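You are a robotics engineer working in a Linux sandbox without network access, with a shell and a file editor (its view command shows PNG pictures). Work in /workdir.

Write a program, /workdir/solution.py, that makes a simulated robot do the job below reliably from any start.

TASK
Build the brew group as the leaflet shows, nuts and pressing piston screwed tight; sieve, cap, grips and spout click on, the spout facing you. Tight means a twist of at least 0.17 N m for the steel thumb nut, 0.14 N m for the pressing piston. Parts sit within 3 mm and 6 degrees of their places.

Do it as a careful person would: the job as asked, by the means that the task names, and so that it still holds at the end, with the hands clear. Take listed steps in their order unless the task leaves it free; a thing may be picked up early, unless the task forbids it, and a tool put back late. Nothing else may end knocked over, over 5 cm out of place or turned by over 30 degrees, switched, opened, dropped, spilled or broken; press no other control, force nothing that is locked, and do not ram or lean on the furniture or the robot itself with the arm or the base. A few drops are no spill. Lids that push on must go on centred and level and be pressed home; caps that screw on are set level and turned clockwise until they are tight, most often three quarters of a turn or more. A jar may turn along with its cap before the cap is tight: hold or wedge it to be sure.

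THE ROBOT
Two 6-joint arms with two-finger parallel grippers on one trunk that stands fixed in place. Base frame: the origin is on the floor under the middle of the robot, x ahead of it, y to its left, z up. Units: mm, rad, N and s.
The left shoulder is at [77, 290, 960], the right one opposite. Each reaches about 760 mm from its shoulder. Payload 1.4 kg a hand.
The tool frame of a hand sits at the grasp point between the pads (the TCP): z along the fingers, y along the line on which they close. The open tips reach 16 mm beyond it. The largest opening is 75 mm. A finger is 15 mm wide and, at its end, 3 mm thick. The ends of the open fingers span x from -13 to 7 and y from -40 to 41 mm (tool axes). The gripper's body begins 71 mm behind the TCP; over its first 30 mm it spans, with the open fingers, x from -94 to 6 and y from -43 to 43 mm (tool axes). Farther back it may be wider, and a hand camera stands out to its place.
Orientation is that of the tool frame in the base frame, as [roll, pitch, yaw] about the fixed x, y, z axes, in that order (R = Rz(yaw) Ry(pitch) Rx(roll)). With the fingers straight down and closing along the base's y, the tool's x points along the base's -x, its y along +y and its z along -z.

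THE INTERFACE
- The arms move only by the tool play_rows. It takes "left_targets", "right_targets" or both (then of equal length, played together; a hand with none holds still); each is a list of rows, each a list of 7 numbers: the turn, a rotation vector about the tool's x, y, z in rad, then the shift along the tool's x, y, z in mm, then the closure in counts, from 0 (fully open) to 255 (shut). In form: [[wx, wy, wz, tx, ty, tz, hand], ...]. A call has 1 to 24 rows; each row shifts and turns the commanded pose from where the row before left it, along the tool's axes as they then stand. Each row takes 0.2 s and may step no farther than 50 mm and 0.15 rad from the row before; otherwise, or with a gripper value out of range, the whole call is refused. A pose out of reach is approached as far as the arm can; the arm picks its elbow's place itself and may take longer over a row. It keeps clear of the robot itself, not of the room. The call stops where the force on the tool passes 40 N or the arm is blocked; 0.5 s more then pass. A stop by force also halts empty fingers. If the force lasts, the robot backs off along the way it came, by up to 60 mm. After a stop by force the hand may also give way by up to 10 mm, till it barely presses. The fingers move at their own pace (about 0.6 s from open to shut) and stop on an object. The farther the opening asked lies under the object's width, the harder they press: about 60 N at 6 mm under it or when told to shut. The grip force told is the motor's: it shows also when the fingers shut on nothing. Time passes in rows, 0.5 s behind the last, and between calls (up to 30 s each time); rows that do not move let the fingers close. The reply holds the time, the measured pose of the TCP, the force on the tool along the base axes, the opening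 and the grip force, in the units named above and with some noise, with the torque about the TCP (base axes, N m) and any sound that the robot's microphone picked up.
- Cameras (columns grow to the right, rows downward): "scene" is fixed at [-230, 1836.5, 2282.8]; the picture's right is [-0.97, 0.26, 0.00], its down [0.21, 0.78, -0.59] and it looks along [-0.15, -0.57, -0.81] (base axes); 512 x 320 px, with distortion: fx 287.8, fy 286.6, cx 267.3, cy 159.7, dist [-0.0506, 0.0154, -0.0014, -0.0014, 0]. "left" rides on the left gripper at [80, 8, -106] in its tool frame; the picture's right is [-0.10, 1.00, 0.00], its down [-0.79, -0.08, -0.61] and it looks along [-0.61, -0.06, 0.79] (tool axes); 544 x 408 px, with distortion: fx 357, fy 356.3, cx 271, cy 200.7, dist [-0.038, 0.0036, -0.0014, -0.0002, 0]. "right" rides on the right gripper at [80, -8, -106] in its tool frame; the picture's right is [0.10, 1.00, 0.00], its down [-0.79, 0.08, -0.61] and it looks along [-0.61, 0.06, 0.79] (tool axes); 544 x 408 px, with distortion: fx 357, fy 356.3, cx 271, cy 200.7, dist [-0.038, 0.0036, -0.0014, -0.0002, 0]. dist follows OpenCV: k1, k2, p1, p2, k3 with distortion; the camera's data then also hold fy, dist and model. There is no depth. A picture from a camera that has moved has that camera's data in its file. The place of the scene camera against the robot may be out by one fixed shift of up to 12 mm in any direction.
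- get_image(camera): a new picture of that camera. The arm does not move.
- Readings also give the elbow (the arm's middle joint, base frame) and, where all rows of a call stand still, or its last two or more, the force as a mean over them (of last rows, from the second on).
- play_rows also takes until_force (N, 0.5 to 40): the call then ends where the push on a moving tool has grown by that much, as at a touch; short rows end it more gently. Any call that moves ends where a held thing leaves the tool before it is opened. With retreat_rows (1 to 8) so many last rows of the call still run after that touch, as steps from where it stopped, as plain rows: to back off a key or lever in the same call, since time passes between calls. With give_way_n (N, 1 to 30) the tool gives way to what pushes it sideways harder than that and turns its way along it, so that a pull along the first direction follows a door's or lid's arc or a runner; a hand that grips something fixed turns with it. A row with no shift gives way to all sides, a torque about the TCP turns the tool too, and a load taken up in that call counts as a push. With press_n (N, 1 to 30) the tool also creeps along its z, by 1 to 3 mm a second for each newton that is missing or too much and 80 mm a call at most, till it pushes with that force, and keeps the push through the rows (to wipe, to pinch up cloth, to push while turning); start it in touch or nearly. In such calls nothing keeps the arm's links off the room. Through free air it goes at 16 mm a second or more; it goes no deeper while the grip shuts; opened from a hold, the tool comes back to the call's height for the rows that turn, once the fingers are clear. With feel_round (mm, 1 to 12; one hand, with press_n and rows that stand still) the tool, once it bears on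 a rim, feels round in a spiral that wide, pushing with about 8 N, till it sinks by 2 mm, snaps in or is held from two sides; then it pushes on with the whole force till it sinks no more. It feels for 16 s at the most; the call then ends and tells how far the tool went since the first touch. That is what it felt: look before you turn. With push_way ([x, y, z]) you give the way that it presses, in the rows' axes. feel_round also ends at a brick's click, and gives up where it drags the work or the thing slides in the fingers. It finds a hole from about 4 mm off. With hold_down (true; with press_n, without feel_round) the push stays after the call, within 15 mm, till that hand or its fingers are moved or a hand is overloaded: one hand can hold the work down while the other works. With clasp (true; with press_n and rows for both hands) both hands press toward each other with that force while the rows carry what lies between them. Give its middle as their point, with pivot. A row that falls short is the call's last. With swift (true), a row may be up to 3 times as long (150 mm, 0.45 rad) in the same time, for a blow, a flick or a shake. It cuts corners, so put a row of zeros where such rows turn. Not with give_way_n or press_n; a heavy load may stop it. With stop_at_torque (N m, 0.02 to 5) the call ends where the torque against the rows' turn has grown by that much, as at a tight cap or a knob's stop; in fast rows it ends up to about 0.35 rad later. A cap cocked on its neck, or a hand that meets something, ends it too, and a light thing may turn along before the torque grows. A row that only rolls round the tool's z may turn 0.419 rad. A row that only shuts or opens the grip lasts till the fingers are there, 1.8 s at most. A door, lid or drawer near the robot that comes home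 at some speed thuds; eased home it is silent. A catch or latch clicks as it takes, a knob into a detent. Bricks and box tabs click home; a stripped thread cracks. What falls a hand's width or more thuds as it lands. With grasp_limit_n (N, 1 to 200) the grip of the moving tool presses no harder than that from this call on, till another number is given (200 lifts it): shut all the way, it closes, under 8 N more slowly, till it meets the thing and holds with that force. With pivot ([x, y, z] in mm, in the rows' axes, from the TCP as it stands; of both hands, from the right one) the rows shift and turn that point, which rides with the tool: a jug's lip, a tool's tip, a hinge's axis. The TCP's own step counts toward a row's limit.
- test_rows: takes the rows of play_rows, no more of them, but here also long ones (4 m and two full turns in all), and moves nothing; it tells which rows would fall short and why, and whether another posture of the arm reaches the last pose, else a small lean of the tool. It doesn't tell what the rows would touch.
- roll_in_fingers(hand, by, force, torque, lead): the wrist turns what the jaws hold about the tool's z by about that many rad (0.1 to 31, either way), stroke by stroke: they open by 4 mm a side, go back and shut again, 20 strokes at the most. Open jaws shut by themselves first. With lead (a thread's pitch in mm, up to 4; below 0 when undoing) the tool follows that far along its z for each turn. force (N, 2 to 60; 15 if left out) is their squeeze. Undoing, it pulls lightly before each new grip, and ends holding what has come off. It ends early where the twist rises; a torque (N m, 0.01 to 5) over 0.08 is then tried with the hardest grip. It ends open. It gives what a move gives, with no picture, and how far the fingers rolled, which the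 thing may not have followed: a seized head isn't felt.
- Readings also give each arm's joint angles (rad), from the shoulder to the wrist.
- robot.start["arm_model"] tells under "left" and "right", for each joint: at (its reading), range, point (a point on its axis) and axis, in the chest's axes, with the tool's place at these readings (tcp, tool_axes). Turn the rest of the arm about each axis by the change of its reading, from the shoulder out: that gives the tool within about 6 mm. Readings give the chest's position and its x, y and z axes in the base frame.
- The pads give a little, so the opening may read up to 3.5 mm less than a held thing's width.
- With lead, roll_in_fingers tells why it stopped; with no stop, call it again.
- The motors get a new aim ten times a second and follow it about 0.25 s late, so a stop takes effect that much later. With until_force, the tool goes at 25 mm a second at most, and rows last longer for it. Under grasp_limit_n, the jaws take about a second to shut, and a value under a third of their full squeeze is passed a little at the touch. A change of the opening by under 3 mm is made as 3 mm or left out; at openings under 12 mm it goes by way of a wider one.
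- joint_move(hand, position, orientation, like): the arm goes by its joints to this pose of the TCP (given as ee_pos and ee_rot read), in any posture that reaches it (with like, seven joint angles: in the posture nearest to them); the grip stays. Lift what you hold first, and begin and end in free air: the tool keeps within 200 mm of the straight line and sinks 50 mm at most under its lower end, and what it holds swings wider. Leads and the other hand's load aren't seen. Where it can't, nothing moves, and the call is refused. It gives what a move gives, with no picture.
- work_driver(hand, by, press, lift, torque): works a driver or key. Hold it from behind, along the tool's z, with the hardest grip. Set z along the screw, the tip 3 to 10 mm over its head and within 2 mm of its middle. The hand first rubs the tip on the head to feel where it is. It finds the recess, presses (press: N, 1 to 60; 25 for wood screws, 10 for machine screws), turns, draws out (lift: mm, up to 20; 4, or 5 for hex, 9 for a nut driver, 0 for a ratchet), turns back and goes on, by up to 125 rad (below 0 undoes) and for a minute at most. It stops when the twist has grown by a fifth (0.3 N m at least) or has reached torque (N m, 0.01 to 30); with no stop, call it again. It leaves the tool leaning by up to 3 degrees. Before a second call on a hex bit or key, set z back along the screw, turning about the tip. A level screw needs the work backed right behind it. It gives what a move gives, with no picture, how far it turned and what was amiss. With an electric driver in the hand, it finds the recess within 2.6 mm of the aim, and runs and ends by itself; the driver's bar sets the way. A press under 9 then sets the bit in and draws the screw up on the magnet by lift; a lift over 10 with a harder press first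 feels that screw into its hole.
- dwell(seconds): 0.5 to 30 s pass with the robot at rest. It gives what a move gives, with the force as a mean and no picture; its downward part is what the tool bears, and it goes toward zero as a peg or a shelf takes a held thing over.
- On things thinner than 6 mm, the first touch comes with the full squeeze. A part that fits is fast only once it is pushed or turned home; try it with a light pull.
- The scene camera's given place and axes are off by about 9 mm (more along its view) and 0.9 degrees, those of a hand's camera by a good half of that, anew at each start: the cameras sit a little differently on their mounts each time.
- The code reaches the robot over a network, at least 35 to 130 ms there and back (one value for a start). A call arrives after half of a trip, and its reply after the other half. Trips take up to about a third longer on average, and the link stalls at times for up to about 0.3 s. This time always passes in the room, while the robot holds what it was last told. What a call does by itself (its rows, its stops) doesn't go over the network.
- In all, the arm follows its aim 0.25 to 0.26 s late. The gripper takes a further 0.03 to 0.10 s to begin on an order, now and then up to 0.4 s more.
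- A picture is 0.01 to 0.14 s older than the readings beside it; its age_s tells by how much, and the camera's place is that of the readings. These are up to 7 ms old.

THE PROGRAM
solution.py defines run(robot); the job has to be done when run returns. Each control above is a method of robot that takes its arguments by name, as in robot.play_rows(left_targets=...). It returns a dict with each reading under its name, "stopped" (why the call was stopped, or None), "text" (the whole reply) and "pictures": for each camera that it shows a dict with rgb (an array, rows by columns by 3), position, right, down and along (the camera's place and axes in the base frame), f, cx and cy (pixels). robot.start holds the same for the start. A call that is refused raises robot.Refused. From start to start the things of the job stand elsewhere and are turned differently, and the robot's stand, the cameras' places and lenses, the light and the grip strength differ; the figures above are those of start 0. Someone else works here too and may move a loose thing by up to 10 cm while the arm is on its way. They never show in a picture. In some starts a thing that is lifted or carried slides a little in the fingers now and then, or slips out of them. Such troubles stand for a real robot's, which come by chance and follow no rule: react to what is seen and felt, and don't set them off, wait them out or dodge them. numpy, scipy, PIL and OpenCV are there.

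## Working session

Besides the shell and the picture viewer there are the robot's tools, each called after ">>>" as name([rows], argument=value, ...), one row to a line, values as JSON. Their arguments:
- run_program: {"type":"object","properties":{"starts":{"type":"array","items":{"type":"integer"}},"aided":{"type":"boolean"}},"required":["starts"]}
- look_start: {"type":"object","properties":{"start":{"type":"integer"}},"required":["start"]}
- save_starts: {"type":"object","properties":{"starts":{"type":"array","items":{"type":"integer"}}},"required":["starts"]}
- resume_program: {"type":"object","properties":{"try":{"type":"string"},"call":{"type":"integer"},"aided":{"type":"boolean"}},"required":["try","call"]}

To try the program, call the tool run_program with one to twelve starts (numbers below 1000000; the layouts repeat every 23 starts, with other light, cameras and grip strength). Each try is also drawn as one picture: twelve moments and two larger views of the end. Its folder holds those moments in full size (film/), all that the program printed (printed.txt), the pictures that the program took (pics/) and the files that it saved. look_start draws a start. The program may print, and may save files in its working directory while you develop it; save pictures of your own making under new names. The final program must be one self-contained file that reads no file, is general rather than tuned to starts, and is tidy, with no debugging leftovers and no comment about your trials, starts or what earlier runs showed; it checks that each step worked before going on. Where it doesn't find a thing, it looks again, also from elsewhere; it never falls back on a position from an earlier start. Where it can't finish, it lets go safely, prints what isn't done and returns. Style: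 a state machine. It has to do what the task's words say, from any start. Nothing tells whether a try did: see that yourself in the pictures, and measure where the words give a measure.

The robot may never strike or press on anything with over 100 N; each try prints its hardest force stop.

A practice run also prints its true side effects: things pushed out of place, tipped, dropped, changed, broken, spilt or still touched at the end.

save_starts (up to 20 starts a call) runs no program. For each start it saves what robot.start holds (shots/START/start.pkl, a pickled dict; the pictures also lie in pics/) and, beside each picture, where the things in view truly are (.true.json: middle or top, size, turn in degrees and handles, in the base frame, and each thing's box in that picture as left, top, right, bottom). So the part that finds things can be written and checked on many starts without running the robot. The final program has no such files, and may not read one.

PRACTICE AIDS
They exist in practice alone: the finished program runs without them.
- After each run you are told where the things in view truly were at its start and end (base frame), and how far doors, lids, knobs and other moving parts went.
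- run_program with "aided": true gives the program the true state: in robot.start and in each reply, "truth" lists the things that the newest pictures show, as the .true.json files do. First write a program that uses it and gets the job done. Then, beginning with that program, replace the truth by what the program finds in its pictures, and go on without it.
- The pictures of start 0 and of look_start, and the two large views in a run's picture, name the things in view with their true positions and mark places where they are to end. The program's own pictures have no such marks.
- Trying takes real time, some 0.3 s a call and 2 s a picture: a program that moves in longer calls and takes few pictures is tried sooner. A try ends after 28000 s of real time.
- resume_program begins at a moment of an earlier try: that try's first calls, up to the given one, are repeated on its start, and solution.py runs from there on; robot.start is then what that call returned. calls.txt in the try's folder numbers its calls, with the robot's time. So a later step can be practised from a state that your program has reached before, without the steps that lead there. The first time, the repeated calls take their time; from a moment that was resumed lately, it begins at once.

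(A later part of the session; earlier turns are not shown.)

```bash
cd /workdir && cat src/a_base.py src/b_solid.py src/c1_gripper.py src/c2_parts.py
```

```text
"""Builds the brew group with two soft arms and their hand cameras.

Every thing has a geometric model that is fitted to the edges in the pictures. The same fits calibrate
the arms, find the loose parts, tell how a part sits in the fingers and check it once it is placed.
Lengths are in mm, angles in rad, poses are 4 x 4 matrices in the robot's base frame.
"""
import functools
import itertools
import operator

import cv2
import numpy as np
from scipy.optimize import least_squares
from scipy.spatial import ConvexHull, cKDTree
from scipy.spatial.transform import Rotation

DEG = np.pi / 180
X, Y, Z = np.eye(3)
first = operator.itemgetter(0)


# ---------------------------------------------------------------- poses

def unit(v):
    v = np.asarray(v, float)
    return v / (np.linalg.norm(v, axis=-1, keepdims=True) + 1e-12)


def wrap(angle, period=2 * np.pi):
    return (angle + period / 2) % period - period / 2


def rot(vector):
    return cv2.Rodrigues(np.asarray(vector, float))[0]


def rotvec(R):
    return Rotation.from_matrix(R[..., :3, :3]).as_rotvec()


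def pose(p=(0, 0, 0), R=None):
    T = np.eye(4)
    T[:3, 3] = p
    if R is not None:
        T[:3, :3] = R
    return T


def shift(x=0.0, y=0.0, z=0.0):
    return pose((x, y, z))


def turn(axis, angle):
    return pose(R=rot(np.asarray(axis) * angle))


def inv(T):
    return pose(-T[:3, :3].T @ T[:3, 3], T[:3, :3].T)


def apply(T, points):
    return np.asarray(points) @ T[:3, :3].T + T[:3, 3]


def nudge(T, twist):
    """T moved by a shift and a turn along its own axes."""
    return T @ pose(twist[:3], rot(twist[3:]))


def offset(A, B):
    """The twist that nudges A to B, for single poses or stacks of them."""
    D = np.linalg.inv(A) @ B
    return np.concatenate([D[..., :3, 3], rotvec(D)], -1)


def standing(x, y, z, yaw=0.0):
    return pose((x, y, z), rot(Z * yaw))


def yaw_of(T):
    return np.arctan2(T[1, 0], T[0, 0])


def angle_between(a, b):
    return np.arccos(np.clip(unit(a) @ unit(b), -1, 1))


def swing(a, b):
    """The smallest rotation that takes direction a to direction b."""
    axis = np.cross(a, b)
    if np.linalg.norm(axis) < 1e-9:
        axis = np.cross(a, X if abs(unit(a)[0]) < 0.9 else Y)
    return rot(unit(axis) * angle_between(a, b))


# ---------------------------------------------------------------- solids

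def spread(length, spacing):
    """Evenly spread fractions along a length, ends left out."""
    count = max(1, int(length / spacing + 0.637))
    return (np.arange(count) + 0.5) / count


class Hull:
    """A convex piece of a solid."""

    def __init__(self, corners):
        self.corners = np.array(corners, float)
        self.hull = ConvexHull(self.corners)
        equations = self.hull.equations
        self.planes = equations[np.unique(equations.round(3) + 0.0, axis=0, return_index=True)[1]]

    def creases(self, spacing):
        """Rows of point, tangent and the two face normals along the edges."""
        normals, found = self.hull.equations[:, :3], {}
        for face, others in enumerate(self.hull.neighbors):
            for k, other in enumerate(others):
                if normals[face] @ normals[other] < 0.999:
                    found[tuple(sorted(np.delete(self.hull.simplices[face], k)))] = normals[face], normals[other]
        rows = []
        for (i, j), (n1, n2) in sorted(found.items()):
            a, way = self.corners[i], self.corners[j] - self.corners[i]
            rows += [[a + s * way, unit(way), n1, n2] for s in spread(np.linalg.norm(way), spacing)]
        return np.array(rows)

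    def surface(self, spacing):
        """Rows of point and normal on the faces."""
        rows = []
        for plane in self.planes:
            normal = plane[:3]
            R = swing(Z, normal)
            flat = self.corners[abs(self.corners @ normal + plane[3]) < 0.01] @ R
            low, size = flat.min(0), np.ptp(flat, axis=0)
            grid = np.array(list(itertools.product(spread(size[0], spacing), spread(size[1], spacing), [0])))
            points = (low + grid * size) @ R.T
            rows += [[p, normal] for p in points[self.distance(points) < 0.02]]
        return np.array(rows)

    def distance(self, points):
        return (points @ self.planes[:, :3].T + self.planes[:, 3]).max(-1)

    def holds(self, points):
        return self.distance(points) < 0

    def hides(self, points, eye):
        a = points @ self.planes[:, :3].T + self.planes[:, 3]
        b = self.planes[:, :3] @ eye + self.planes[:, 3] - a + 1e-12
        t = -a / b
        return np.where(b < 0, t, 0).max(1).clip(0) < np.where(b > 0, t, 1).min(1).clip(None, 1)


def box(x, y, z):
    return Hull(list(itertools.product(x, y, z)))


class Turned:
    """A turned piece of a solid: a closed profile of (radius, height), counter-clockwise, round the z of T."""

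    def __init__(self, profile, T=None):
        self.T = np.eye(4) if T is None else T
        self.back = inv(self.T)
        self.a = np.array(profile, float)
        self.way = np.roll(self.a, -1, 0) - self.a
        self.normal = unit(self.way[:, ::-1] * [1, -1])

    def _ring(self, rz, angles, placed=True):
        local = np.stack(np.broadcast_arrays(rz[0] * np.cos(angles), rz[0] * np.sin(angles), rz[1]), -1)
        return apply(self.T, local) if placed else local @ self.T[:3, :3].T

    def along(self, spacing):
        """Rows of (radius, height, radial normal, axial normal) along the profile."""
        return np.array([[*(a + s * way), *n] for a, way, n in zip(self.a, self.way, self.normal)
                         for s in spread(np.linalg.norm(way), spacing) if a[0] + s * way[0] > 0.01])

    def creases(self, spacing):
        rows = []
        for a, n1, n2 in zip(self.a, np.roll(self.normal, 1, 0), self.normal):
            if a[0] > 0.01:
                angles = 2 * np.pi * spread(2 * np.pi * a[0], min(spacing, a[0] / 2.1))
                rows.append(np.stack([self._ring(a, angles), self._ring((1, 0), angles + np.pi / 2, False),
                                      self._ring(n1, angles, False), self._ring(n2, angles, False)], 1))
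        return np.concatenate(rows)

    def surface(self, spacing):
        rows = []
        for row in self.along(spacing):
            angles = 2 * np.pi * spread(2 * np.pi * row[0], spacing)
            rows.append(np.stack([self._ring(row[:2], angles), self._ring(row[2:], angles, False)], 1))
        return np.concatenate(rows)

    def outline(self, rows, eye):
        """Point, tangent and normal where the lines of sight graze the given rows of the profile."""
        e = apply(self.back, eye)
        r, z, nr, nz = rows.T
        cos = (r + nz * (z - e[2]) / nr) / (np.hypot(e[0], e[1]) + 1e-9)
        keep = abs(cos) < 0.98
        half = np.arccos(cos[keep])
        angles = np.arctan2(e[1], e[0]) + np.r_[half, -half]
        r, z, nr, nz = np.tile(rows[keep], (2, 1)).T
        return self._ring((r, z), angles), self._ring((-nz, nr), angles, False), self._ring((nr, nz), angles, False)

    def distance(self, points):
        p = apply(self.back, points)
        d = np.stack([np.hypot(p[:, 0], p[:, 1]), p[:, 2]], 1)[:, None] - self.a
        s = ((d * self.way).sum(2) / (self.way ** 2).sum(1)).clip(0, 1)
        return np.linalg.norm(d - s[..., None] * self.way, axis=2).min(1) * np.where(self.holds(points), -1, 1)

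    def holds(self, points):
        p = apply(self.back, points)
        r, z = np.hypot(p[..., 0], p[..., 1])[..., None], p[..., 2:]
        s = (z - self.a[:, 1]) / (self.way[:, 1] + 1e-12)
        return ((s >= 0) & (s < 1) & (self.a[:, 0] + s * self.way[:, 0] > r)).sum(-1) % 2 == 1

    def hides(self, points, eye):
        p = apply(self.back, points)
        d = apply(self.back, eye) - p
        middle = np.array([0, 0, (self.a[:, 1].min() + self.a[:, 1].max()) / 2])
        reach = np.hypot(self.a[:, 0], self.a[:, 1] - middle[2]).max()
        t = (((middle - p) * d).sum(1) / (d * d).sum(1)).clip(0, 1)
        near = np.linalg.norm(p + t[:, None] * d - middle, axis=1) < reach
        p, d = p[near], d[near]
        pp, pd, dd = [(u[:, :2] * v[:, :2]).sum(1, keepdims=True) for u, v in ((p, p), (p, d), (d, d))]
        nr, nz = self.normal.T
        e, f = (self.normal * self.a).sum(1) - nz * p[:, 2:], -nz * d[:, 2:]
        a, b, c = nr ** 2 * dd - f * f + 1e-12, nr ** 2 * pd - e * f, nr ** 2 * pp - e * e
        square = np.where(abs(nr) < 1e-6, 0, b * b - a * c)
        hit = np.zeros(len(p), bool)
        for sign in (-1, 1):
            t = (-b + sign * np.sqrt(square.clip(0))) / a
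            dr = np.sqrt((pp + t * (2 * pd + t * dd)).clip(0)) - self.a[:, 0]
            dz = p[:, 2:] + t * d[:, 2:] - self.a[:, 1]
            s = (dr * self.way[:, 0] + dz * self.way[:, 1]) / (self.way ** 2).sum(1)
            hit |= ((square >= 0) & (t > 0) & (t < 1) & (s >= 0) & (s <= 1) & (abs(dr * nr + dz * nz) < 0.01)).any(1)
        near[near] = hit
        return near


def rod(radius, low, high, T=None):
    return Turned([(0, low), (radius, low), (radius, high), (0, high)], T)


def tube(inner, outer, low, high, T=None):
    return Turned([(inner, low), (outer, low), (outer, high), (inner, high)], T)


def drawn(corners, normal, spacing=1.5):
    """Edge rows for a closed line on a face: a label, or the mouth of a hole."""
    corners = np.array(corners, float)
    return np.array([[a + s * (b - a), unit(b - a), normal, normal] for a, b in zip(corners, np.roll(corners, -1, 0))
                     for s in spread(np.linalg.norm(b - a), spacing)])


def mouth(centre, normal, radius):
    angles = 2 * np.pi * spread(2 * np.pi * radius, 1.0)
    R, zero = swing(Z, normal), 0 * angles
    out, across = np.c_[np.cos(angles), np.sin(angles), zero] @ R.T, np.c_[-np.sin(angles), np.cos(angles), zero] @ R.T
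    normals = np.tile(normal, (len(angles), 1))
    return np.stack([centre + radius * out, across, normals, normals], 1)


class Solid:
    """A rigid shape, with points along its edges (for the pictures) and on its faces (for clearances)."""

    def __init__(self, pieces, marks=(), spacing=1.2, grain=3.0):
        self.pieces = pieces
        rows = np.concatenate([piece.creases(spacing) for piece in pieces])
        angles = 2 * np.pi * spread(16, 1)[:, None, None]
        around = rows[:, 0] + 0.1 * (np.cos(angles) * rows[:, 2] + np.sin(angles) * np.cross(rows[:, 1], rows[:, 2]))
        filled = self.holds(around).sum(0)
        self.creases = np.concatenate([rows[(filled != 8) & (filled != 16)], *marks])
        self.flanks = [(piece, piece.along(spacing)) for piece in pieces if isinstance(piece, Turned)]
        self.flanks = [(piece, rows[rows[:, 2] > 0.1]) for piece, rows in self.flanks]
        faces = np.concatenate([piece.surface(grain) for piece in pieces])
        self.faces = faces[~self.holds(faces[:, 0] + 0.1 * faces[:, 1])]
        cloud = np.concatenate([self.creases[:, 0], self.faces[:, 0]])
        self.extremes = cloud[ConvexHull(cloud).vertices]
        self.cloud = cloud[np.unique((cloud / grain).round(), axis=0, return_index=True)[1]]
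        self.middle = (cloud.min(0) + cloud.max(0)) / 2
        self.radius = np.linalg.norm(cloud - self.middle, axis=1).max()

    def without_foot(self):
        """Drops the edges on the table from those that are fitted: the shadow there shifts them."""
        self.creases = self.creases[self.creases[:, 0, 2] > 0.5]
        return self

    def distance(self, points):
        """How far each point lies outside, at the least; below zero inside."""
        return np.min([piece.distance(points) for piece in self.pieces], 0)

    def holds(self, points):
        return np.any([piece.holds(points) for piece in self.pieces], 0)

    def hides(self, points, eye):
        """Which of the points this solid hides from the eye, all in its own frame."""
        d = eye - points
        t = (((self.middle - points) * d).sum(1) / (d * d).sum(1)).clip(0, 1)
        near = np.linalg.norm(points + t[:, None] * d - self.middle, axis=1) < self.radius + 1
        if near.any():
            near[near] = np.any([piece.hides(points[near], eye) for piece in self.pieces], 0)
        return near

    def edges(self, eye):
        """Point, tangent, outward direction and 'is on the outline' for the edges that the eye sees."""
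        p, t, n1, n2 = self.creases.transpose(1, 0, 2)
        f1, f2 = ((eye - p) * n1).sum(1) > 0, ((eye - p) * n2).sum(1) > 0
        front = f1 | f2
        found = [(p[front], t[front], unit(n1 + n2)[front], (f1 != f2)[front])]
        for piece, rows in self.flanks:
            p, t, n = piece.outline(rows, eye)
            found.append((p, t, n, np.ones(len(p), bool)))
        p, t, n, rim = [np.concatenate(column) for column in zip(*found)]
        seen = ~self.hides(p + 0.15 * n, eye)
        return p[seen], t[seen], n[seen], rim[seen]


# ---------------------------------------------------------------- the gripper's shape (tool frame)

HANDS = ("left", "right")
SIDE = {"left": 1, "right": -1}
OTHER = {"left": "right", "right": "left"}
WIDEST = 75.0
TIP = 15.3
FINGER_LEVELS = (  # z, back x, front x, inner y, outer y; y counts from the face of the tip
    (TIP, -5.75, 6.5, 0.0, 2.73), (-11.4, -30.9, 6.3, 1.0, 7.53), (-42.0, -56.0, 6.05, 2.3, 20.4),
    (-54.2, -94.0, 5.95, 2.8, 25.55), (-61.9, -94.0, 5.9, 3.1, 24.75))


def finger_solid(hand, side):
    """One finger with its slide, as it stands when the gripper is shut."""
    slices = [[(x, side * y, level[0]) for x in level[1:3] for y in level[3:]] for level in FINGER_LEVELS]
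    slide = box((-44, 6) if side == SIDE[hand] else (-94, -44), (-35.5 * side, 24 * side), (-78, -62.5))
    return Solid([Hull(a + b) for a, b in zip(slices, slices[1:])] + [slide], spacing=2.5, grain=4.0)


def nominal_mount(hand):
    s = SIDE[hand]
    axes = np.c_[[-0.098 * s, 0.995, 0], [-0.787, -0.0775 * s, -0.612], [-0.609, -0.06 * s, 0.791]]
    return pose([79.5, 7.8 * s, -106.5], Rotation.from_matrix(axes).as_matrix())


def finger_outline(hand, width):
    """Points and tangents along the fingers' outline as the hand's own camera sees it."""
    outer = [np.array([front, y, z]) for z, _, front, _, y in FINGER_LEVELS]
    back = np.array([(-5.75, -0.07, TIP), (-27.15, 0.85, -7), (-41.73, 1.62, -26), (-55.95, 2.28, -42)])
    lip, root = np.array([6.5, -0.07, TIP]), outer[4]
    both = [(outer[0], outer[1], 14), (outer[1], outer[3], 30), (lip, outer[0], 2), (lip, back[0], 6),
            (back[0], back[1], 16), (back[1], back[2], 14)]
    with_slide = [((5.9, -15, -63.07), (5.9, -28, -63.07), 14), ((3, -35.4, -65), (3, -35.4, -70), 5)]
    plain = [(outer[3], root, 6), (back[2], back[3], 10), (root, root - 14 * X, 12), (root - 19 * Y, root - 3 * Y, 12)]
    rows = []
    for side in (1, -1):
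        for a, b, count in both + (with_slide if side == SIDE[hand] else plain):
            way = np.subtract(b, a)
            rows += [np.array([a + (0.08 + 0.84 * s) * way + width / 2 * Y, unit(way)]) * [1, side, 1]
                     for s in spread(count, 1)]
    return np.array(rows).transpose(1, 0, 2)


FINGERS = {(hand, side): finger_solid(hand, side) for hand in HANDS for side in (1, -1)}
PALM = Solid([box((-87, -1), (-48, 48), (-92, -74)), rod(31, -205, -92, shift(-44))], spacing=6.0, grain=9.0)
CAMERA_ARM = Solid([box((-14, 80), (-12, 12), (-124, -110)), box((70, 108), (-22, 22), (-136, -98))], spacing=6.0, grain=9.0)


# ---------------------------------------------------------------- the things' shapes
# Each stands on its origin as it does in the brew group; the label and the spout face -y.

TABLE = 740.0
BOARD_TOP = TABLE + 8
BOARD_HALF = np.array([145.0, 135.0])
ROD_X, ROD_TOP, FRAME_X, TAB_X = 40.0, 139.5, 56.3, 67.3
PIN_HOLE = np.array([6.0, -13.1, 26.3])


def base_solid():
    pieces = [box((-92, 92), (-62, 62), (0, 10.2)), box((-65.9, 65.9), (-32.15, 32.15), (10.2, 13.1)),
              box((-13.1, 13.1), (-13.1, 13.1), (13.1, 39.3))]
    for s in (1, -1):
        pieces += [rod(7.45, 13.1, 39.9, shift(s * ROD_X)),
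                   Turned([(0, 39.9), (3.95, 39.9), (3.95, ROD_TOP - 2), (2.5, ROD_TOP), (0, ROD_TOP)], shift(s * ROD_X))]
        for t in (1, -1):
            walls = ((50, 62.6, 26.75, 29.4), (50, 52.7, 17.1, 26.75), (59.9, 62.6, 17.1, 26.75))
            pieces += [box((s * x0, s * x1), (t * y0, t * y1), (13.1, 36)) for x0, x1, y0, y1 in walls]
    label = drawn([(-85.5, -59, 10.2), (-6.9, -59, 10.2), (-6.9, -45.7, 10.2), (-85.5, -45.7, 10.2)], Z, 2)
    solid = Solid(pieces, [label, mouth(39.3 * Z, Z, 6.2), mouth(PIN_HOLE, -Y, 2.6), mouth(PIN_HOLE * [1, -1, 1], Y, 2.6)], 2)
    return solid.without_foot()


def cylinder_solid():
    pieces = [Turned([(19.8, 0), (23.55, 0), (23.55, 38.6), (26, 38.6), (26, 43.1), (25.2, 43.9), (22.8, 43.9), (19.8, 40.8)])]
    for s in (1, -1):
        pieces += [tube(4.65, 7.95, 0, 19.6, shift(s * ROD_X)), box((s * 22, s * 34), (-2, 2), (0, 19.6))]
    return Solid(pieces)


def plate_solid():
    pieces = [tube(19.9, 22.6, 2.9, 10)]
    for s in (1, -1):
        pieces += [box((-58, 58), (s * 26, s * 28), (8, 11.5)), box((s * TAB_X - 2.7, s * TAB_X + 2.7), (-8, 8), (8, 14.5))]
    slab = box((-76, 76), (-28, 28), (3, 8))
    return Solid(pieces + [slab], [mouth([s * ROD_X, 0, 8], Z, 4.65) for s in (1, -1)], 1.6)


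def grip_solid():
    head = Hull([(s * x, t * y, z) for s in (1, -1) for t in (1, -1)
                 for x, y, z in ((6.9, 14.9, 8.6), (6.9, 14.9, 13.4), (5.7, 13.7, 14.6))])
    slot = drawn([(-3.2, -8.5, 0), (3.2, -8.5, 0), (3.2, 8.5, 0), (-3.2, 8.5, 0)], -Z, 1.0)
    return Solid([box((-7, 7), (-15, 15), (0, 8)), head], [slot])


BOARD = Solid([box(*np.c_[-BOARD_HALF, BOARD_HALF], (0, 8))], spacing=4.0, grain=40.0).without_foot()
HOLDERS = {
    "parts board": Solid(
        [tube(6.5, 12, 8, 27, shift(-105, -95)), box((-81, -73), (-43, -27), (8, 12.6))]
        + [box((-122, -110), (y - 1.5, y + 1.5), (8, 11)) for y in (-43, -27)]
        + [box((-119, -91), (y - 14, y + 14), (8, 15)) for y in (30, 100)]
        + [rod(4, 8, 28, shift(-15, y)) for y in (25, 85)]
        + [box((72, 108), (y - 3, y + 3), (8, 30)) for y in (-76.5, -63.5, 13.5, 26.5)]),
    "fittings board": Solid([tube(6.5, 12, 8, 17, shift(-60, 100)), rod(4, 8, 15, shift(-65, -25))]
                            + [box((75, 135), (y - 4, y + 4), (8, 17)) for y in (-21, 91)]),
}
SOLIDS = {
    "base": base_solid(),
    "parts board": BOARD,
    "fittings board": BOARD,
    "ejector piston": Solid([Turned([
        (0, 0), (4.9, 0), (5.85, 1), (5.85, 7.7), (2.65, 7.7), (2.65, 17.9), (5.85, 17.9), (5.85, 29.3), (18.8, 29.3),
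        (18.8, 33.9), (14.75, 33.9), (14.75, 43.5), (13.3, 45), (0, 45)])]),
    "locking pin": Solid([Turned([
        (0, 0), (1.3, 0), (2.3, 1.2), (2.3, 30.2), (4.4, 30.2), (4.4, 41), (6.95, 41), (6.95, 59.2), (6, 60.2),
        (0, 60.2)])]),
    "piston ring": Solid([Turned([
        (16.2, 0), (18.5, 0), (19.5, 1), (19.5, 5), (18.5, 6), (16.2, 6), (15.3, 5), (15.3, 1)])]),
    "sieve": Solid([Turned([(0, 4.5), (15.2, 4.5), (15.2, 0), (18.9, 0), (18.9, 6), (18, 6.9), (0, 6.9)])]),
    "cylinder": cylinder_solid(),
    "spring": Solid([tube(4.9, 6.7, 0, 58)]),
    "side frame": Solid([box((-2.9, 2.9), (-25.9, 25.9), (0, 105.8))], spacing=1.6),
    "head plate": plate_solid(),
    "thumb nut": Solid([Turned([(4.25, 0), (8, 0), (8, 4.5), (12.3, 4.5), (12.3, 14.1), (11.5, 14.9), (4.25, 14.9)])]),
    "pressing piston": Solid([Turned([
        (0, 0), (18.1, 0), (19.1, 1), (19.1, 26), (23, 26), (23, 29.3), (13.6, 29.3), (13.6, 39.5), (13.9, 39.8),
        (13.9, 59.6), (6.35, 59.6), (6.35, 40), (0, 40)])]),
    "plunger": Solid([Turned([(0, 0), (4.7, 0), (5.9, 1.2), (5.9, 28.7), (4.6, 30), (0, 30)])]),
    "cap": Solid([Turned([
        (0, 10), (6.2, 10), (6.2, 1.5), (7.5, 0), (11.95, 0), (11.95, 13.8), (10.5, 14.9), (3.9, 14.9), (3.9, 22.8),
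        (2.9, 23.8), (0, 23.8)])]),
    "spout": Solid([Turned([(0, 9), (4.3, 9), (4.3, 0), (7.9, 0), (7.9, 17.5), (6.4, 19), (0, 19)]),
                    Turned([(0, 5), (4, 5), (4, 31.1), (3.2, 31.9), (0, 31.9)], shift(z=14.1) @ turn(X, np.pi / 2))]),
    "grip": grip_solid(),
}
PAINT = {"base": ("light", "dark"), "head plate": ("dark",), "cylinder": ("brown",), "side frame": ("light", "dark"),
         "pressing piston": ("light",), "ejector piston": ("light",), "sieve": ("light",), "spring": ("light",),
         "locking pin": ("green",), "piston ring": ("orange",), "thumb nut": ("light",), "cap": ("blue",),
         "grip": ("red",), "spout": ("dark",), "plunger": ("brass",)}
TWOFOLD = ("cylinder", "side frame", "head plate", "grip")
NOT_ROUND = TWOFOLD + ("base", "spout")
EITHER_WAY_UP = ("piston ring", "spring", "plunger", "side frame")


def symmetries(kind, steps=24):
    """The turns about its own axis after which a part looks the same."""
    count = 2 if kind in TWOFOLD else 1 if kind in NOT_ROUND else steps
    return np.array([turn(Z, 2 * np.pi * k / count) for k in range(count)])


@functools.cache
def rests(kind):
    """The ways a thing can lie on a level floor with its middle over the origin; upright comes first."""
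    solid, ups = SOLIDS[kind], [Z]
    inner = np.random.default_rng(0).uniform(solid.extremes.min(0), solid.extremes.max(0), (6000, 3))
    centre = np.mean([apply(S, inner[solid.holds(inner)].mean(0)) for S in symmetries(kind)], 0)
    planes = ConvexHull(solid.extremes - centre).equations
    feet = -planes[:, :3] * planes[:, 3:]
    planes = planes[(feet @ planes[:, :3].T + planes[:, 3]).max(1) < 0.002]
    for up in -planes[np.argsort(-planes[:, 3]), :3] if kind != "base" else ():
        alike = symmetries(kind, 72)[:, :3, :3] @ up
        if kind in EITHER_WAY_UP:
            alike = np.r_[alike, alike * [1, -1, -1]]
        if (alike @ np.transpose(ups)).max() < np.cos(20 * DEG):
            ups.append(up)
    poses = [pose(R=swing(up, Z)) @ pose(-solid.middle) for up in ups]
    return [shift(z=-apply(T, solid.extremes)[:, 2].min()) @ T for T in poses]


class Thing:
    def __init__(self, kind, T):
        self.kind, self.solid, self.T = kind, SOLIDS[kind], T

    @property
    def middle(self):
        return apply(self.T, self.solid.middle)

    def shown(self, weight=1.0):
        return Shown(self.solid, [Link(self.T)], weight)
```

```bash
cd /workdir && cat src/d_vision.py src/e_kinematics.py src/f_arm.py src/g_bench.py
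```

```text
# ---------------------------------------------------------------- fitting solids to pictures

class Link:
    """One pose in a chain of poses. With a spread (six sigmas along its own axes, or a covariance) a fit may move it."""

    def __init__(self, T, spread=None):
        self.T, self.prior, self.information = T.copy(), T.copy(), None
        if spread is not None:
            spread = np.asarray(spread, float)
            self.information = np.diag(spread ** -2) if spread.ndim == 1 else np.linalg.inv(spread)
        self.covariance = None


def sigmas(length, degrees):
    return np.r_[np.broadcast_to(length, 3), np.broadcast_to(degrees, 3) * DEG]


def chained(links):
    T = np.eye(4)
    for link in links:
        T = T @ link.T
    return T


def doubled(normals):
    return np.c_[normals[:, 0] ** 2 - normals[:, 1] ** 2, 2 * normals[:, 0] * normals[:, 1]]


class Picture:
    """A camera's picture with its lens."""

    def __init__(self, data):
        self.rgb = np.ascontiguousarray(data["rgb"])
        self.height, self.width = self.rgb.shape[:2]
        self.f = np.array([data["f"], data.get("fy", data["f"])])
        self.centre = np.array([data["cx"], data["cy"]])
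        self.dist = np.array(data.get("dist", np.zeros(5)), float)
        self.smooth = cv2.GaussianBlur(self.rgb.astype(np.float32), (0, 0), 0.6)
        self.fields = {}

    def project(self, points):
        k1, k2, p1, p2, _ = self.dist
        x, y = np.moveaxis((points[..., :2] / points[..., 2:].clip(5)).clip(-1.6, 1.6), -1, 0)
        r = x * x + y * y
        gain = 1 + r * (k1 + r * k2)
        return np.stack([x * gain + 2 * p1 * x * y + p2 * (r + 2 * x * x),
                         y * gain + 2 * p2 * x * y + p1 * (r + 2 * y * y)], -1) * self.f + self.centre

    def rays(self, pixels):
        rays = np.c_[(np.reshape(pixels, (-1, 2)) - self.centre) / self.f, np.ones(np.size(pixels) // 2)]
        for _ in range(3):
            rays[:, :2] += (np.reshape(pixels, (-1, 2)) - self.project(rays)) / self.f
        return rays

    def inside(self, pixels, margin=3):
        return ((pixels > margin) & (pixels < [self.width - 1 - margin, self.height - 1 - margin])).all(-1)

    def sample(self, pixels, image=None):
        grid = np.asarray(pixels, np.float32).reshape(len(pixels), -1, 2)
        image = self.smooth if image is None else image
        values = cv2.remap(image, grid, None, cv2.INTER_LINEAR, borderMode=cv2.BORDER_REPLICATE)
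        return values.reshape(np.shape(pixels)[:-1] + image.shape[2:])

    def field(self, blur):
        """Edge strength as a vector at twice the edge's angle, so that crossing edges cancel."""
        if not self.fields:
            gx, gy = cv2.Sobel(self.smooth, -1, 1, 0) / 8, cv2.Sobel(self.smooth, -1, 0, 1) / 8
            mean = np.full((1, 3), 1 / 3)
            xx, yy, xy, level = [cv2.transform(a, mean) for a in (gx * gx, gy * gy, gx * gy, self.smooth)]
            peak = cv2.dilate(xx + yy, np.ones((3, 3))) + (1.5 + 0.025 * level) ** 2
            self.fields[0] = np.dstack([xx - yy, 2 * xy]) / peak[..., None]
        if blur not in self.fields:
            self.fields[blur] = cv2.GaussianBlur(self.fields[0], (0, 0), blur)
        return self.fields[blur]

    def nearest_edges(self, pixels, normals, reach):
        """For each pixel, how far along its normal the likeliest edge lies, and how clear that edge is (0 to 1)."""
        steps = np.arange(-reach - 1.5, reach + 1.6, 0.5)
        line = pixels[:, None] + steps[:, None] * normals[:, None]
        aside = (normals[:, ::-1] * [1, -1])[:, None]
        left, middle, right = [self.sample(line + s * aside) for s in (-1, 0, 1)]
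        profile = (left + middle + right) / 3
        across = ((profile[:, 2:] - profile[:, :-2]) ** 2).mean(2)
        lengthwise = ((left - right)[:, 1:-1] ** 2).mean(2) / 4
        slope = np.sqrt(across)
        noise = (1.2 + 0.02 * profile[:, 1:-1].mean(2)) ** 2
        clear = (across / (across + 5 * lengthwise + noise))[:, 1:-1]
        before, here, after = slope[:, :-2], slope[:, 1:-1], slope[:, 2:]
        steps = steps[2:-2]
        worth = ((here >= before) & (here > after)) * clear * np.sqrt(here) * np.exp(-(steps / reach) ** 2)
        best = (np.arange(len(pixels)), worth.argmax(1))
        fine = 0.25 * (before - after)[best] / ((before - 2 * here + after)[best] - 1e-6)
        return steps[best[1]] + fine.clip(-0.5, 0.5), clear[best] * (worth[best] > 0)


class Shown:
    """A solid at the end of a chain of links. With no weight it only hides others."""

    def __init__(self, solid, links, weight=1.0):
        self.solid, self.links, self.weight = solid, links, weight


class View:
    """A picture, the chain of links to its camera, and what it shows."""

    def __init__(self, picture, camera, shown=()):
        self.picture, self.camera, self.shown = picture, camera, list(shown)

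    def hidden(self, points, but=None):
        """Which points (base frame) lie behind one of the shown solids."""
        eye, hidden = chained(self.camera)[:3, 3], np.zeros(len(points), bool)
        for other in self.shown:
            if other is not but:
                back = inv(chained(other.links))
                hidden |= other.solid.hides(apply(back, points), apply(back, eye))
        return hidden

    def edges(self, item, most=500):
        """The edge points of an item that this view sees, in the item's frame."""
        T = chained(item.links)
        to_camera = inv(chained(self.camera)) @ T
        edges = item.solid.edges(inv(to_camera)[:3, 3])
        ahead = apply(to_camera, edges[0])
        keep = np.flatnonzero((ahead[:, 2] > 20) & self.picture.inside(self.picture.project(ahead)))
        keep = keep[~self.hidden(apply(T, edges[0][keep] + 0.3 * edges[2][keep]), item)]
        if len(keep) > most:
            keep = keep[np.linspace(0, len(keep) - 1, most).astype(int)]
        return [column[keep] for column in edges]

    def traced(self, item, edges):
        """Where edge points fall: in the camera's frame, as pixels, and their outward normals in the picture."""
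        to_camera = inv(chained(self.camera)) @ chained(item.links)
        points = apply(to_camera, edges[0])
        pixels = self.picture.project(points)
        along, out = [self.picture.project(points + 0.05 * way @ to_camera[:3, :3].T) - pixels for way in edges[1:3]]
        normals = unit(along[:, ::-1] * [1, -1])
        return points, pixels, normals * np.where((normals * out).sum(1) < 0, -1, 1)[:, None]

    def best_shift(self, pixels, normals, reach, step=1):
        """The shift of a set of edge pixels that lays it best on the picture's edges, and its score."""
        span = np.arange(-(reach // step), reach // step + 1) * step
        shifts = np.stack(np.meshgrid(span, span), -1).reshape(-1, 2)
        field = self.picture.sample(shifts[:, None] + pixels, self.picture.field(0.8 * step))
        scores = field.reshape(len(shifts), -1) @ doubled(normals).ravel() / len(pixels)
        return shifts[scores.argmax()], float(scores.max())

    def support(self, item, outline_only=True):
        """The share of an item's edge points that lie on an edge of the picture, and how many are in view."""
        edges = self.edges(item)
        if outline_only:
            edges = [column[edges[3]] for column in edges]
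        if len(edges[0]) < 5:
            return 0.0, 0
        _, pixels, normals = self.traced(item, edges)
        miss, clear = self.picture.nearest_edges(pixels, normals, 2)
        return float(np.mean(clear * np.exp(-(miss / 1.2) ** 2))), len(miss)


def chain_columns(links, points, pulls):
    """For each movable link of a chain, how its twist moves the points along their pulls."""
    T = np.eye(4)
    for link in links:
        T = T @ link.T
        if link.information is not None:
            yield link, np.c_[pulls @ T[:3, :3], np.cross(points - T[:3, 3], pulls) @ T[:3, :3]]


def fit(views, reaches=(5, 3, 2, 1.5), most=400):
    """Moves the movable links until the edges of the shown solids lie on those of the pictures."""
    pairs = [(view, item) for view in views for item in view.shown if item.weight]
    links = {id(link): link for view, item in pairs for link in view.camera + item.links
             if link.information is not None}
    slots = {key: slice(6 * k, 6 * k + 6) for k, key in enumerate(links)}
    size, edges = 6 * len(links), {}
    for round_, reach in enumerate(reaches):
        rows, misses, weights = [np.zeros((0, size))], [[]], [[]]
        for k, (view, item) in enumerate(pairs):
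            if round_ % 2 == 0:
                edges[k] = view.edges(item, most)
            if len(edges[k][0]) < 5:
                continue
            points, pixels, normals = view.traced(item, edges[k])
            miss, clear = view.picture.nearest_edges(pixels, normals, reach)
            flat = normals * view.picture.f / points[:, 2:]
            camera = chained(view.camera)
            pulls = np.c_[flat, -(flat * points[:, :2]).sum(1) / points[:, 2]] @ camera[:3, :3].T
            J = np.zeros((len(miss), size))
            for sign, chain in ((1, item.links), (-1, view.camera)):
                for link, columns in chain_columns(chain, apply(camera, points), pulls):
                    J[:, slots[id(link)]] += sign * columns
            rows.append(J)
            misses.append(miss)
            weights.append(item.weight * clear ** 2 * np.where(edges[k][3], 1.0, 0.6))
        J, miss, weight = np.concatenate(rows), np.concatenate(misses), np.concatenate(weights)
        prior, pull = np.zeros((size, size)), np.zeros(size)
        for key, link in links.items():
            prior[slots[key], slots[key]] = link.information
            pull[slots[key]] = link.information @ offset(link.T, link.prior)
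        step = np.zeros(size)
        for scale in (0.6, 0.4, 0.3):
            weighted = J.T * (weight / (1 + ((miss - J @ step) / (scale * reach)) ** 2))
            normal = weighted @ J + prior
            step = np.linalg.solve(normal, weighted @ miss + pull)
        for key, link in links.items():
            link.T = nudge(link.T, step[slots[key]])
    covariance = np.linalg.inv(normal)
    for key, link in links.items():
        link.covariance = covariance[slots[key], slots[key]]


# ---------------------------------------------------------------- the arm's kinematics
# Joints: yaw, shoulder, elbow, wrist pitch, wrist lean and roll, counted alike for both arms.

SHOULDERS = {hand: np.array([60.0, 300.0 * SIDE[hand], 960.0]) for hand in HANDS}
AXES = (2, 1, 1, 1, 0, 2)
LIMBS = np.array([[0, 0, 0], [20, 0, 0], [0, 0, 264], [-60, 0, 245], [0, 0, -74], [0, 0, 0]], float)
WRIST_TO_TOOL = pose([-44, 0, -166.3], np.diag([-1.0, 1, -1]))
PITCH_ZERO = np.array([0, 0, 0, np.pi, 0, 0])
JOINT_RANGE = np.array([[-2.4, -1.2, 0.42, -1.535, -1.535, -2.059], [2.4, 2.05, 3.0, 1.535, 1.535, 2.059]])


def about(axis, angles):
    """Rotation matrices about a coordinate axis."""
    i, j = (axis + 1) % 3, (axis + 2) % 3
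    R = np.zeros(np.shape(angles) + (3, 3))
    R[..., axis, axis] = 1
    R[..., i, i] = R[..., j, j] = np.cos(angles)
    R[..., j, i] = np.sin(angles)
    R[..., i, j] = -R[..., j, i]
    return R


def joint_frames(hand, q):
    """The tool's pose, and each joint's place and axis, for one set of joint angles or a stack of them."""
    q = np.asarray(q) - PITCH_ZERO
    R, p, places, axes = np.broadcast_to(np.eye(3), q.shape[:-1] + (3, 3)), SHOULDERS[hand], [], []
    for k, axis in enumerate(AXES):
        p = p + R @ LIMBS[k]
        R = R @ about(axis, q[..., k])
        places.append(p)
        axes.append(R[..., axis])
    T = np.zeros(q.shape[:-1] + (4, 4))
    T[..., :3, :3], T[..., :3, 3], T[..., 3, 3] = R, p, 1
    return T @ WRIST_TO_TOOL, np.stack(places, -2), np.stack(axes, -2)


def forward(hand, q):
    return joint_frames(hand, q)[0]


def jacobian(hand, q):
    """How the joints shift and turn the tool, along the base axes."""
    T, places, axes = joint_frames(hand, q)
    return np.c_[np.cross(axes, T[:3, 3] - places), axes].T


def inverse(hand, T):
    """The joint angles for a tool pose or a stack of them. Out of reach, the elbow comes out straight."""
    W = T @ inv(WRIST_TO_TOOL)
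    w = W[..., :3, 3] - SHOULDERS[hand]
    yaw = np.arctan2(w[..., 1], w[..., 0])
    R = about(2, -yaw) @ W[..., :3, :3]
    pitch, lean = np.arctan2(R[..., 0, 2], R[..., 2, 2]), -np.arcsin(R[..., 1, 2].clip(-1, 1))
    roll = np.arctan2(R[..., 1, 0], R[..., 1, 1])
    out = np.hypot(w[..., 0], w[..., 1]) - LIMBS[4, 2] * np.sin(pitch) - LIMBS[1, 0]
    up = w[..., 2] - LIMBS[4, 2] * np.cos(pitch)
    upper, fore = np.linalg.norm(LIMBS[2:4], axis=1)
    bend = np.arccos(((out ** 2 + up ** 2 - upper ** 2 - fore ** 2) / (2 * upper * fore)).clip(-1, 1))
    shoulder = np.arctan2(out, up) - np.arctan2(fore * np.sin(bend), upper + fore * np.cos(bend))
    elbow = bend - np.arctan2(LIMBS[3, 0], LIMBS[3, 2])
    return np.stack([yaw, shoulder, elbow, np.pi + pitch - shoulder - elbow, lean, roll], -1)


def leeway(q):
    """How far the nearest joint is from the end of its range."""
    return np.minimum(q - JOINT_RANGE[0], JOINT_RANGE[1] - q).min(-1)


def read_joints(hand, reading):
    """The joint angles that best agree with both the joints and the tool pose of a reading."""
    raw, s = reading[hand + "_joint angles"], SIDE[hand]
    q = np.array([-s * raw[0], raw[1], raw[3], raw[4], s * (raw[5] - np.pi / 2), s * raw[6]])
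    miss = reading[hand + "_ee_pos"] - forward(hand, q)[:3, 3]
    J = jacobian(hand, q)[:3]
    return q + J.T @ np.linalg.solve(J @ J.T + 200.0 ** 2 * np.eye(3), miss)


# ---------------------------------------------------------------- one arm: where it truly is, and how to command it

STIFFNESS = np.array([80, 80, 80, 10, 10, 10]) * 1000.0  # N mm for each rad
FRICTION = np.array([4.5, 17, 11, 8, 8.5, 11]) / 1000  # how far a moving joint trails its command
DROOP = np.array([0, 2, 2, 0, 0, 0]) / 1000
BACKLASH = np.array([2.7, 1.0, 0.3, 0.2, 1.3, 1.2]) / 1000
FLEX = np.array([0, 0.7, 4.0, 5.0, 3.0, 0]) / 1e6  # bend that the motors do not see, rad for each N mm
# An arm's errors: six joint offsets, the shift of its foot and the tilt of its foot.
ERROR_MEAN = np.array([0, 0.018, 0, 0, 0, 0, 0, 0, 0, 0, -0.018])
ERROR_SPREAD = np.array([0.01, 0.012, 0.015, 0.06, 0.03, 0.05, 4, 4, 5, 0.005, 0.01])
MID_REACH = np.array([0, 0.8, 1.3, 1.04, 0, 0])


def weight_bend(hand, q):
    """How much more than in mid-reach the arm's own weight bends its joints."""
    T, places, axes = joint_frames(hand, q)
    loads = ((places[1:3].mean(0), 14, 1), (places[2:4].mean(0), 10, 2), (places[3], 4.5, 3), (places[4], 4, 4),
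             (apply(T, [-40, 0, -100]), 7, 5))
    torques = sum(weight * (np.cross(point - places, -Z) * axes).sum(1) * (np.arange(6) <= last)
                  for point, weight, last in loads)
    return FLEX * (torques - [0, 9500, 5500, 400, 0, 0])


def foot(hand, errors):
    """Where an arm's foot stands, given that the arm was set up to read true in mid-reach."""
    tilt = pose(R=rot([*errors[9:11], 0]))
    read, true = forward(hand, [MID_REACH, MID_REACH + errors[:6]])[:, :3, 3]
    return pose(read - apply(tilt, true) + errors[6:9]) @ tilt


class Arm:
    def __init__(self, hand, reading):
        self.hand, self.mount, self.tint = hand, nominal_mount(hand), np.zeros(2)
        self.q = read_joints(hand, reading)
        self.aim, self.slack = self.q.copy(), np.zeros(6)
        self.width, self.closure = reading[hand + "_gripper_width"], 0
        self.held, self.in_hand = None, None
        self.calibrate(ERROR_MEAN)

    def calibrate(self, errors):
        self.errors, self.foot = errors, foot(self.hand, errors)

    def note(self, reading, aims):
        """Takes in a reading after the joints were sent along the aims."""
        q, moved = self.q, self.q + self.slack
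        for aim in aims:
            q = q.clip(aim + DROOP - FRICTION, aim + DROOP + FRICTION)
            moved = moved.clip(q - BACKLASH, q + BACKLASH)
        self.q, self.width = read_joints(self.hand, reading), reading[self.hand + "_gripper_width"]
        self.slack = (moved - q) if len(aims) else self.slack
        self.aim = aims[-1] if len(aims) else self.aim

    @property
    def bent(self):
        """The joint angles with their play and bend."""
        return self.q + self.slack + weight_bend(self.hand, self.q)

    @property
    def tool(self):
        return self.true_pose(self.bent)

    def true_pose(self, bent):
        return self.foot @ forward(self.hand, bent + self.errors[:6])

    def pose_at(self, q):
        return self.true_pose(q + weight_bend(self.hand, q))

    def rough_joints(self, T):
        return inverse(self.hand, inv(self.foot) @ T) - self.errors[:6]

    def joints_for(self, T):
        q = self.rough_joints(T)
        return q - weight_bend(self.hand, q)

    def lead(self, path):
        """Aims that lie far enough ahead of a path for the joints to follow it against their friction and play."""
        aims, q, ahead = [], self.q + self.slack, (self.aim + DROOP - self.q - self.slack).clip(-FRICTION, FRICTION) / 2
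        for target in path:
            moves = abs(target - q) > 0.0003
            ahead = np.where(moves, np.sign(target - q) * (FRICTION + BACKLASH), ahead)
            q = np.where(moves, target, q)
            aims.append(target + ahead - DROOP)
        return aims

    def pushing(self, q, force, point=None):
        """What to add to an aim so that the tool pushes with a force at a point."""
        J = jacobian(self.hand, q)
        torque = np.zeros(3) if point is None else np.cross(point - self.pose_at(q)[:3, 3], force)
        return J.T @ np.r_[force, torque] / STIFFNESS

    def rows(self, aims, closures):
        poses = forward(self.hand, np.array([self.aim, *aims]))
        steps = [offset(a, b) for a, b in zip(poses, poses[1:])]
        return [[*map(float, step[3:]), *map(float, step[:3]), int(closure)] for step, closure in zip(steps, closures)]

    def shapes(self, width=None):
        """The gripper's solids with their poses in the tool frame."""
        half = (self.width if width is None else width) / 2
        return [(FINGERS[self.hand, s], shift(y=s * half)) for s in (1, -1)] + [(PALM, np.eye(4)), (CAMERA_ARM, np.eye(4))]

    def balls(self, q):
        """Centres and radii of balls that cover the upper arm, the forearm and the wrist."""
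        places = apply(self.foot, joint_frames(self.hand, q + self.errors[:6])[1])
        centres = np.r_[np.linspace(places[1], places[2], 5), np.linspace(places[2], places[3], 7)[1:], places[4:5]]
        return centres, np.r_[np.full(5, 60.0), np.full(5, 45.0), 55, 62]


def closure_for(width):
    return int(round(255 * (1 - np.clip(width, 0, WIDEST) / WIDEST)))


def stepped(hand, waypoints, length=40.0, angle=0.13):
    """The straight joint path through the waypoints, cut into steps no longer than given; the first is left out."""
    path = []
    for a, b in zip(waypoints, waypoints[1:]):
        poses = forward(hand, np.linspace(a, b, 9))
        far = np.linalg.norm(np.diff(poses[:, :3, 3], axis=0), axis=1).max() / length
        wide = np.linalg.norm(rotvec(poses[:-1, :3, :3].transpose(0, 2, 1) @ poses[1:, :3, :3]), axis=1).max() / angle
        path += list(np.linspace(a, b, int(8 * max(far, wide)) + 2)[1:])
    return path


class Body:
    """The robot's two arms, and the calls that move them."""

    def __init__(self, robot):
        self.robot, self.reading = robot, robot.start
        self.arms = {hand: Arm(hand, robot.start) for hand in HANDS}
        self.sounds = ""

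    def other(self, arm):
        return self.arms[OTHER[arm.hand]]

    def rest(self, arm):
        """Makes the arm's command its present pose."""
        T = forward(arm.hand, arm.q.clip(*JOINT_RANGE))
        self.reading = self.robot.joint_move(hand=arm.hand, position=T[:3, 3].tolist(),
                                             orientation=Rotation.from_matrix(T[:3, :3]).as_euler("xyz").tolist())
        arm.note(self.reading, [arm.q.clip(*JOINT_RANGE)])

    def play(self, arm, aims, closure=None, **options):
        """Sends aims to an arm, one a row. Tells whether all of them were carried out."""
        arm.closure = arm.closure if closure is None else closure
        aims = stepped(arm.hand, [arm.aim, *np.clip(aims, *JOINT_RANGE)], 49, 0.147)
        for begin in range(0, len(aims), 24):
            batch = aims[begin:begin + 24]
            rows = arm.rows(batch, [arm.closure] * len(batch))
            self.reading = self.robot.play_rows(**{arm.hand + "_targets": rows}, **options)
            self.sounds += self.reading["text"]
            arm.note(self.reading, batch)
            self.other(arm).note(self.reading, [])
            trace_call(arm, self.reading)
            if self.reading["stopped"] or "out of reach" in self.reading["text"]:
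                self.rest(arm)
                return False
        return True

    def follow(self, arm, waypoints, length=40.0, closure=None):
        """Moves along straight joint paths and eases into the last waypoint."""
        path = stepped(arm.hand, [arm.q + arm.slack, *waypoints], length, 0.125)
        before = path[-2] if len(path) > 1 else arm.q + arm.slack
        return self.play(arm, arm.lead(path[:-1] + [0.2 * before + 0.8 * path[-1], path[-1], path[-1]]), closure)

    def line(self, arm, target, length=15.0, closure=None):
        """Moves the tool in a straight line."""
        start = arm.tool
        twist = offset(start, target)
        count = int(np.linalg.norm(twist[:3]) / (0.95 * length)) + 1
        return self.follow(arm, [arm.joints_for(nudge(start, twist * k / count)) for k in range(1, count + 1)], length, closure)

    def settle(self, arm, target, point=(0, 0, 0), within=0.5, tries=4):
        """Corrects the last small error at a point of the tool, as the joints read it."""
        goal = arm.joints_for(target)
        for _ in range(tries):
            if np.linalg.norm(apply(arm.tool, point) - apply(target, point)) < within:
                break
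            miss, ahead = goal - arm.q - arm.slack, arm.aim + DROOP - arm.q
            onward = miss * ahead > 0.5 * abs(miss) * FRICTION
            aim = np.where(onward, arm.aim + miss, goal + np.sign(miss) * (0.9 * FRICTION + BACKLASH) - DROOP)
            self.play(arm, [np.where(abs(miss) > 0.0005, aim, arm.aim)])

    def grip(self, arm, width, force=200):
        """Opens the fingers to a width, or with a width of zero shuts them with a force."""
        return self.play(arm, [arm.aim], closure_for(width), grasp_limit_n=force)


# ---------------------------------------------------------------- what stands on the bench

CELL = 4.0
PLAN = np.stack(np.meshgrid(np.arange(120, 900, CELL), np.arange(-640, 780, CELL), TABLE, indexing="ij"), -1)[:, :, 0]


def on_plan(values, points):
    cells = ((np.asarray(points) - PLAN[0, 0])[..., :2] / CELL).round().astype(int).clip(0, np.subtract(values.shape, 1))
    return values[cells[..., 0], cells[..., 1]]


def depth_in(mask):
    """How far inside a mask on the plan each cell lies."""
    return CELL * cv2.distanceTransform(np.uint8(mask), cv2.DIST_L2, 5)


class Bench:
    def __init__(self, boards, table, seen):
        """Takes the share of table colour and the number of views for each cell of the plan."""
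        self.boards, self.things = boards, []
        self.holders = np.concatenate([apply(board.T, HOLDERS[board.kind].cloud) for board in boards])
        between = ((PLAN[..., 1] < boards[0].T[1, 3]) & (PLAN[..., 1] > boards[1].T[1, 3])
                   & (abs(PLAN[..., 0] - np.mean([board.T[0, 3] for board in boards]) - 20) < 165))
        ours = (table > 0.4) | between | (self.ground(PLAN, 4) > TABLE)
        self.foreign = cv2.morphologyEx(np.uint8(~ours), cv2.MORPH_OPEN, np.ones((19, 19))) > 0
        corner = np.percentile(PLAN[~self.foreign], 0.5, axis=0)
        taken = self.foreign & (seen > 0) & (PLAN[..., 0] > corner[0] + 150) & (PLAN[..., 1] > corner[1] + 40)
        self.clutter = TABLE + taken * (35 + 2.2 * depth_in(taken)).clip(0, 330)
        self.room = depth_in(~self.foreign)

    def ground(self, points, margin=0.0):
        """The height of the table or board under each point."""
        over = [(abs(apply(inv(board.T), points)[..., :2]) < BOARD_HALF + margin).all(-1) for board in self.boards]
        return np.where(np.any(over, 0), BOARD_TOP, TABLE)

    def uneven(self, points, margin=3.0):
        """Whether a board's edge or a holder lies under the points."""
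        step = self.ground(points, margin).max() > self.ground(points, -margin).min()
        return step or cKDTree(points[:, :2]).query(self.holders[:, :2], distance_upper_bound=margin + 2)[0].min() < np.inf
```

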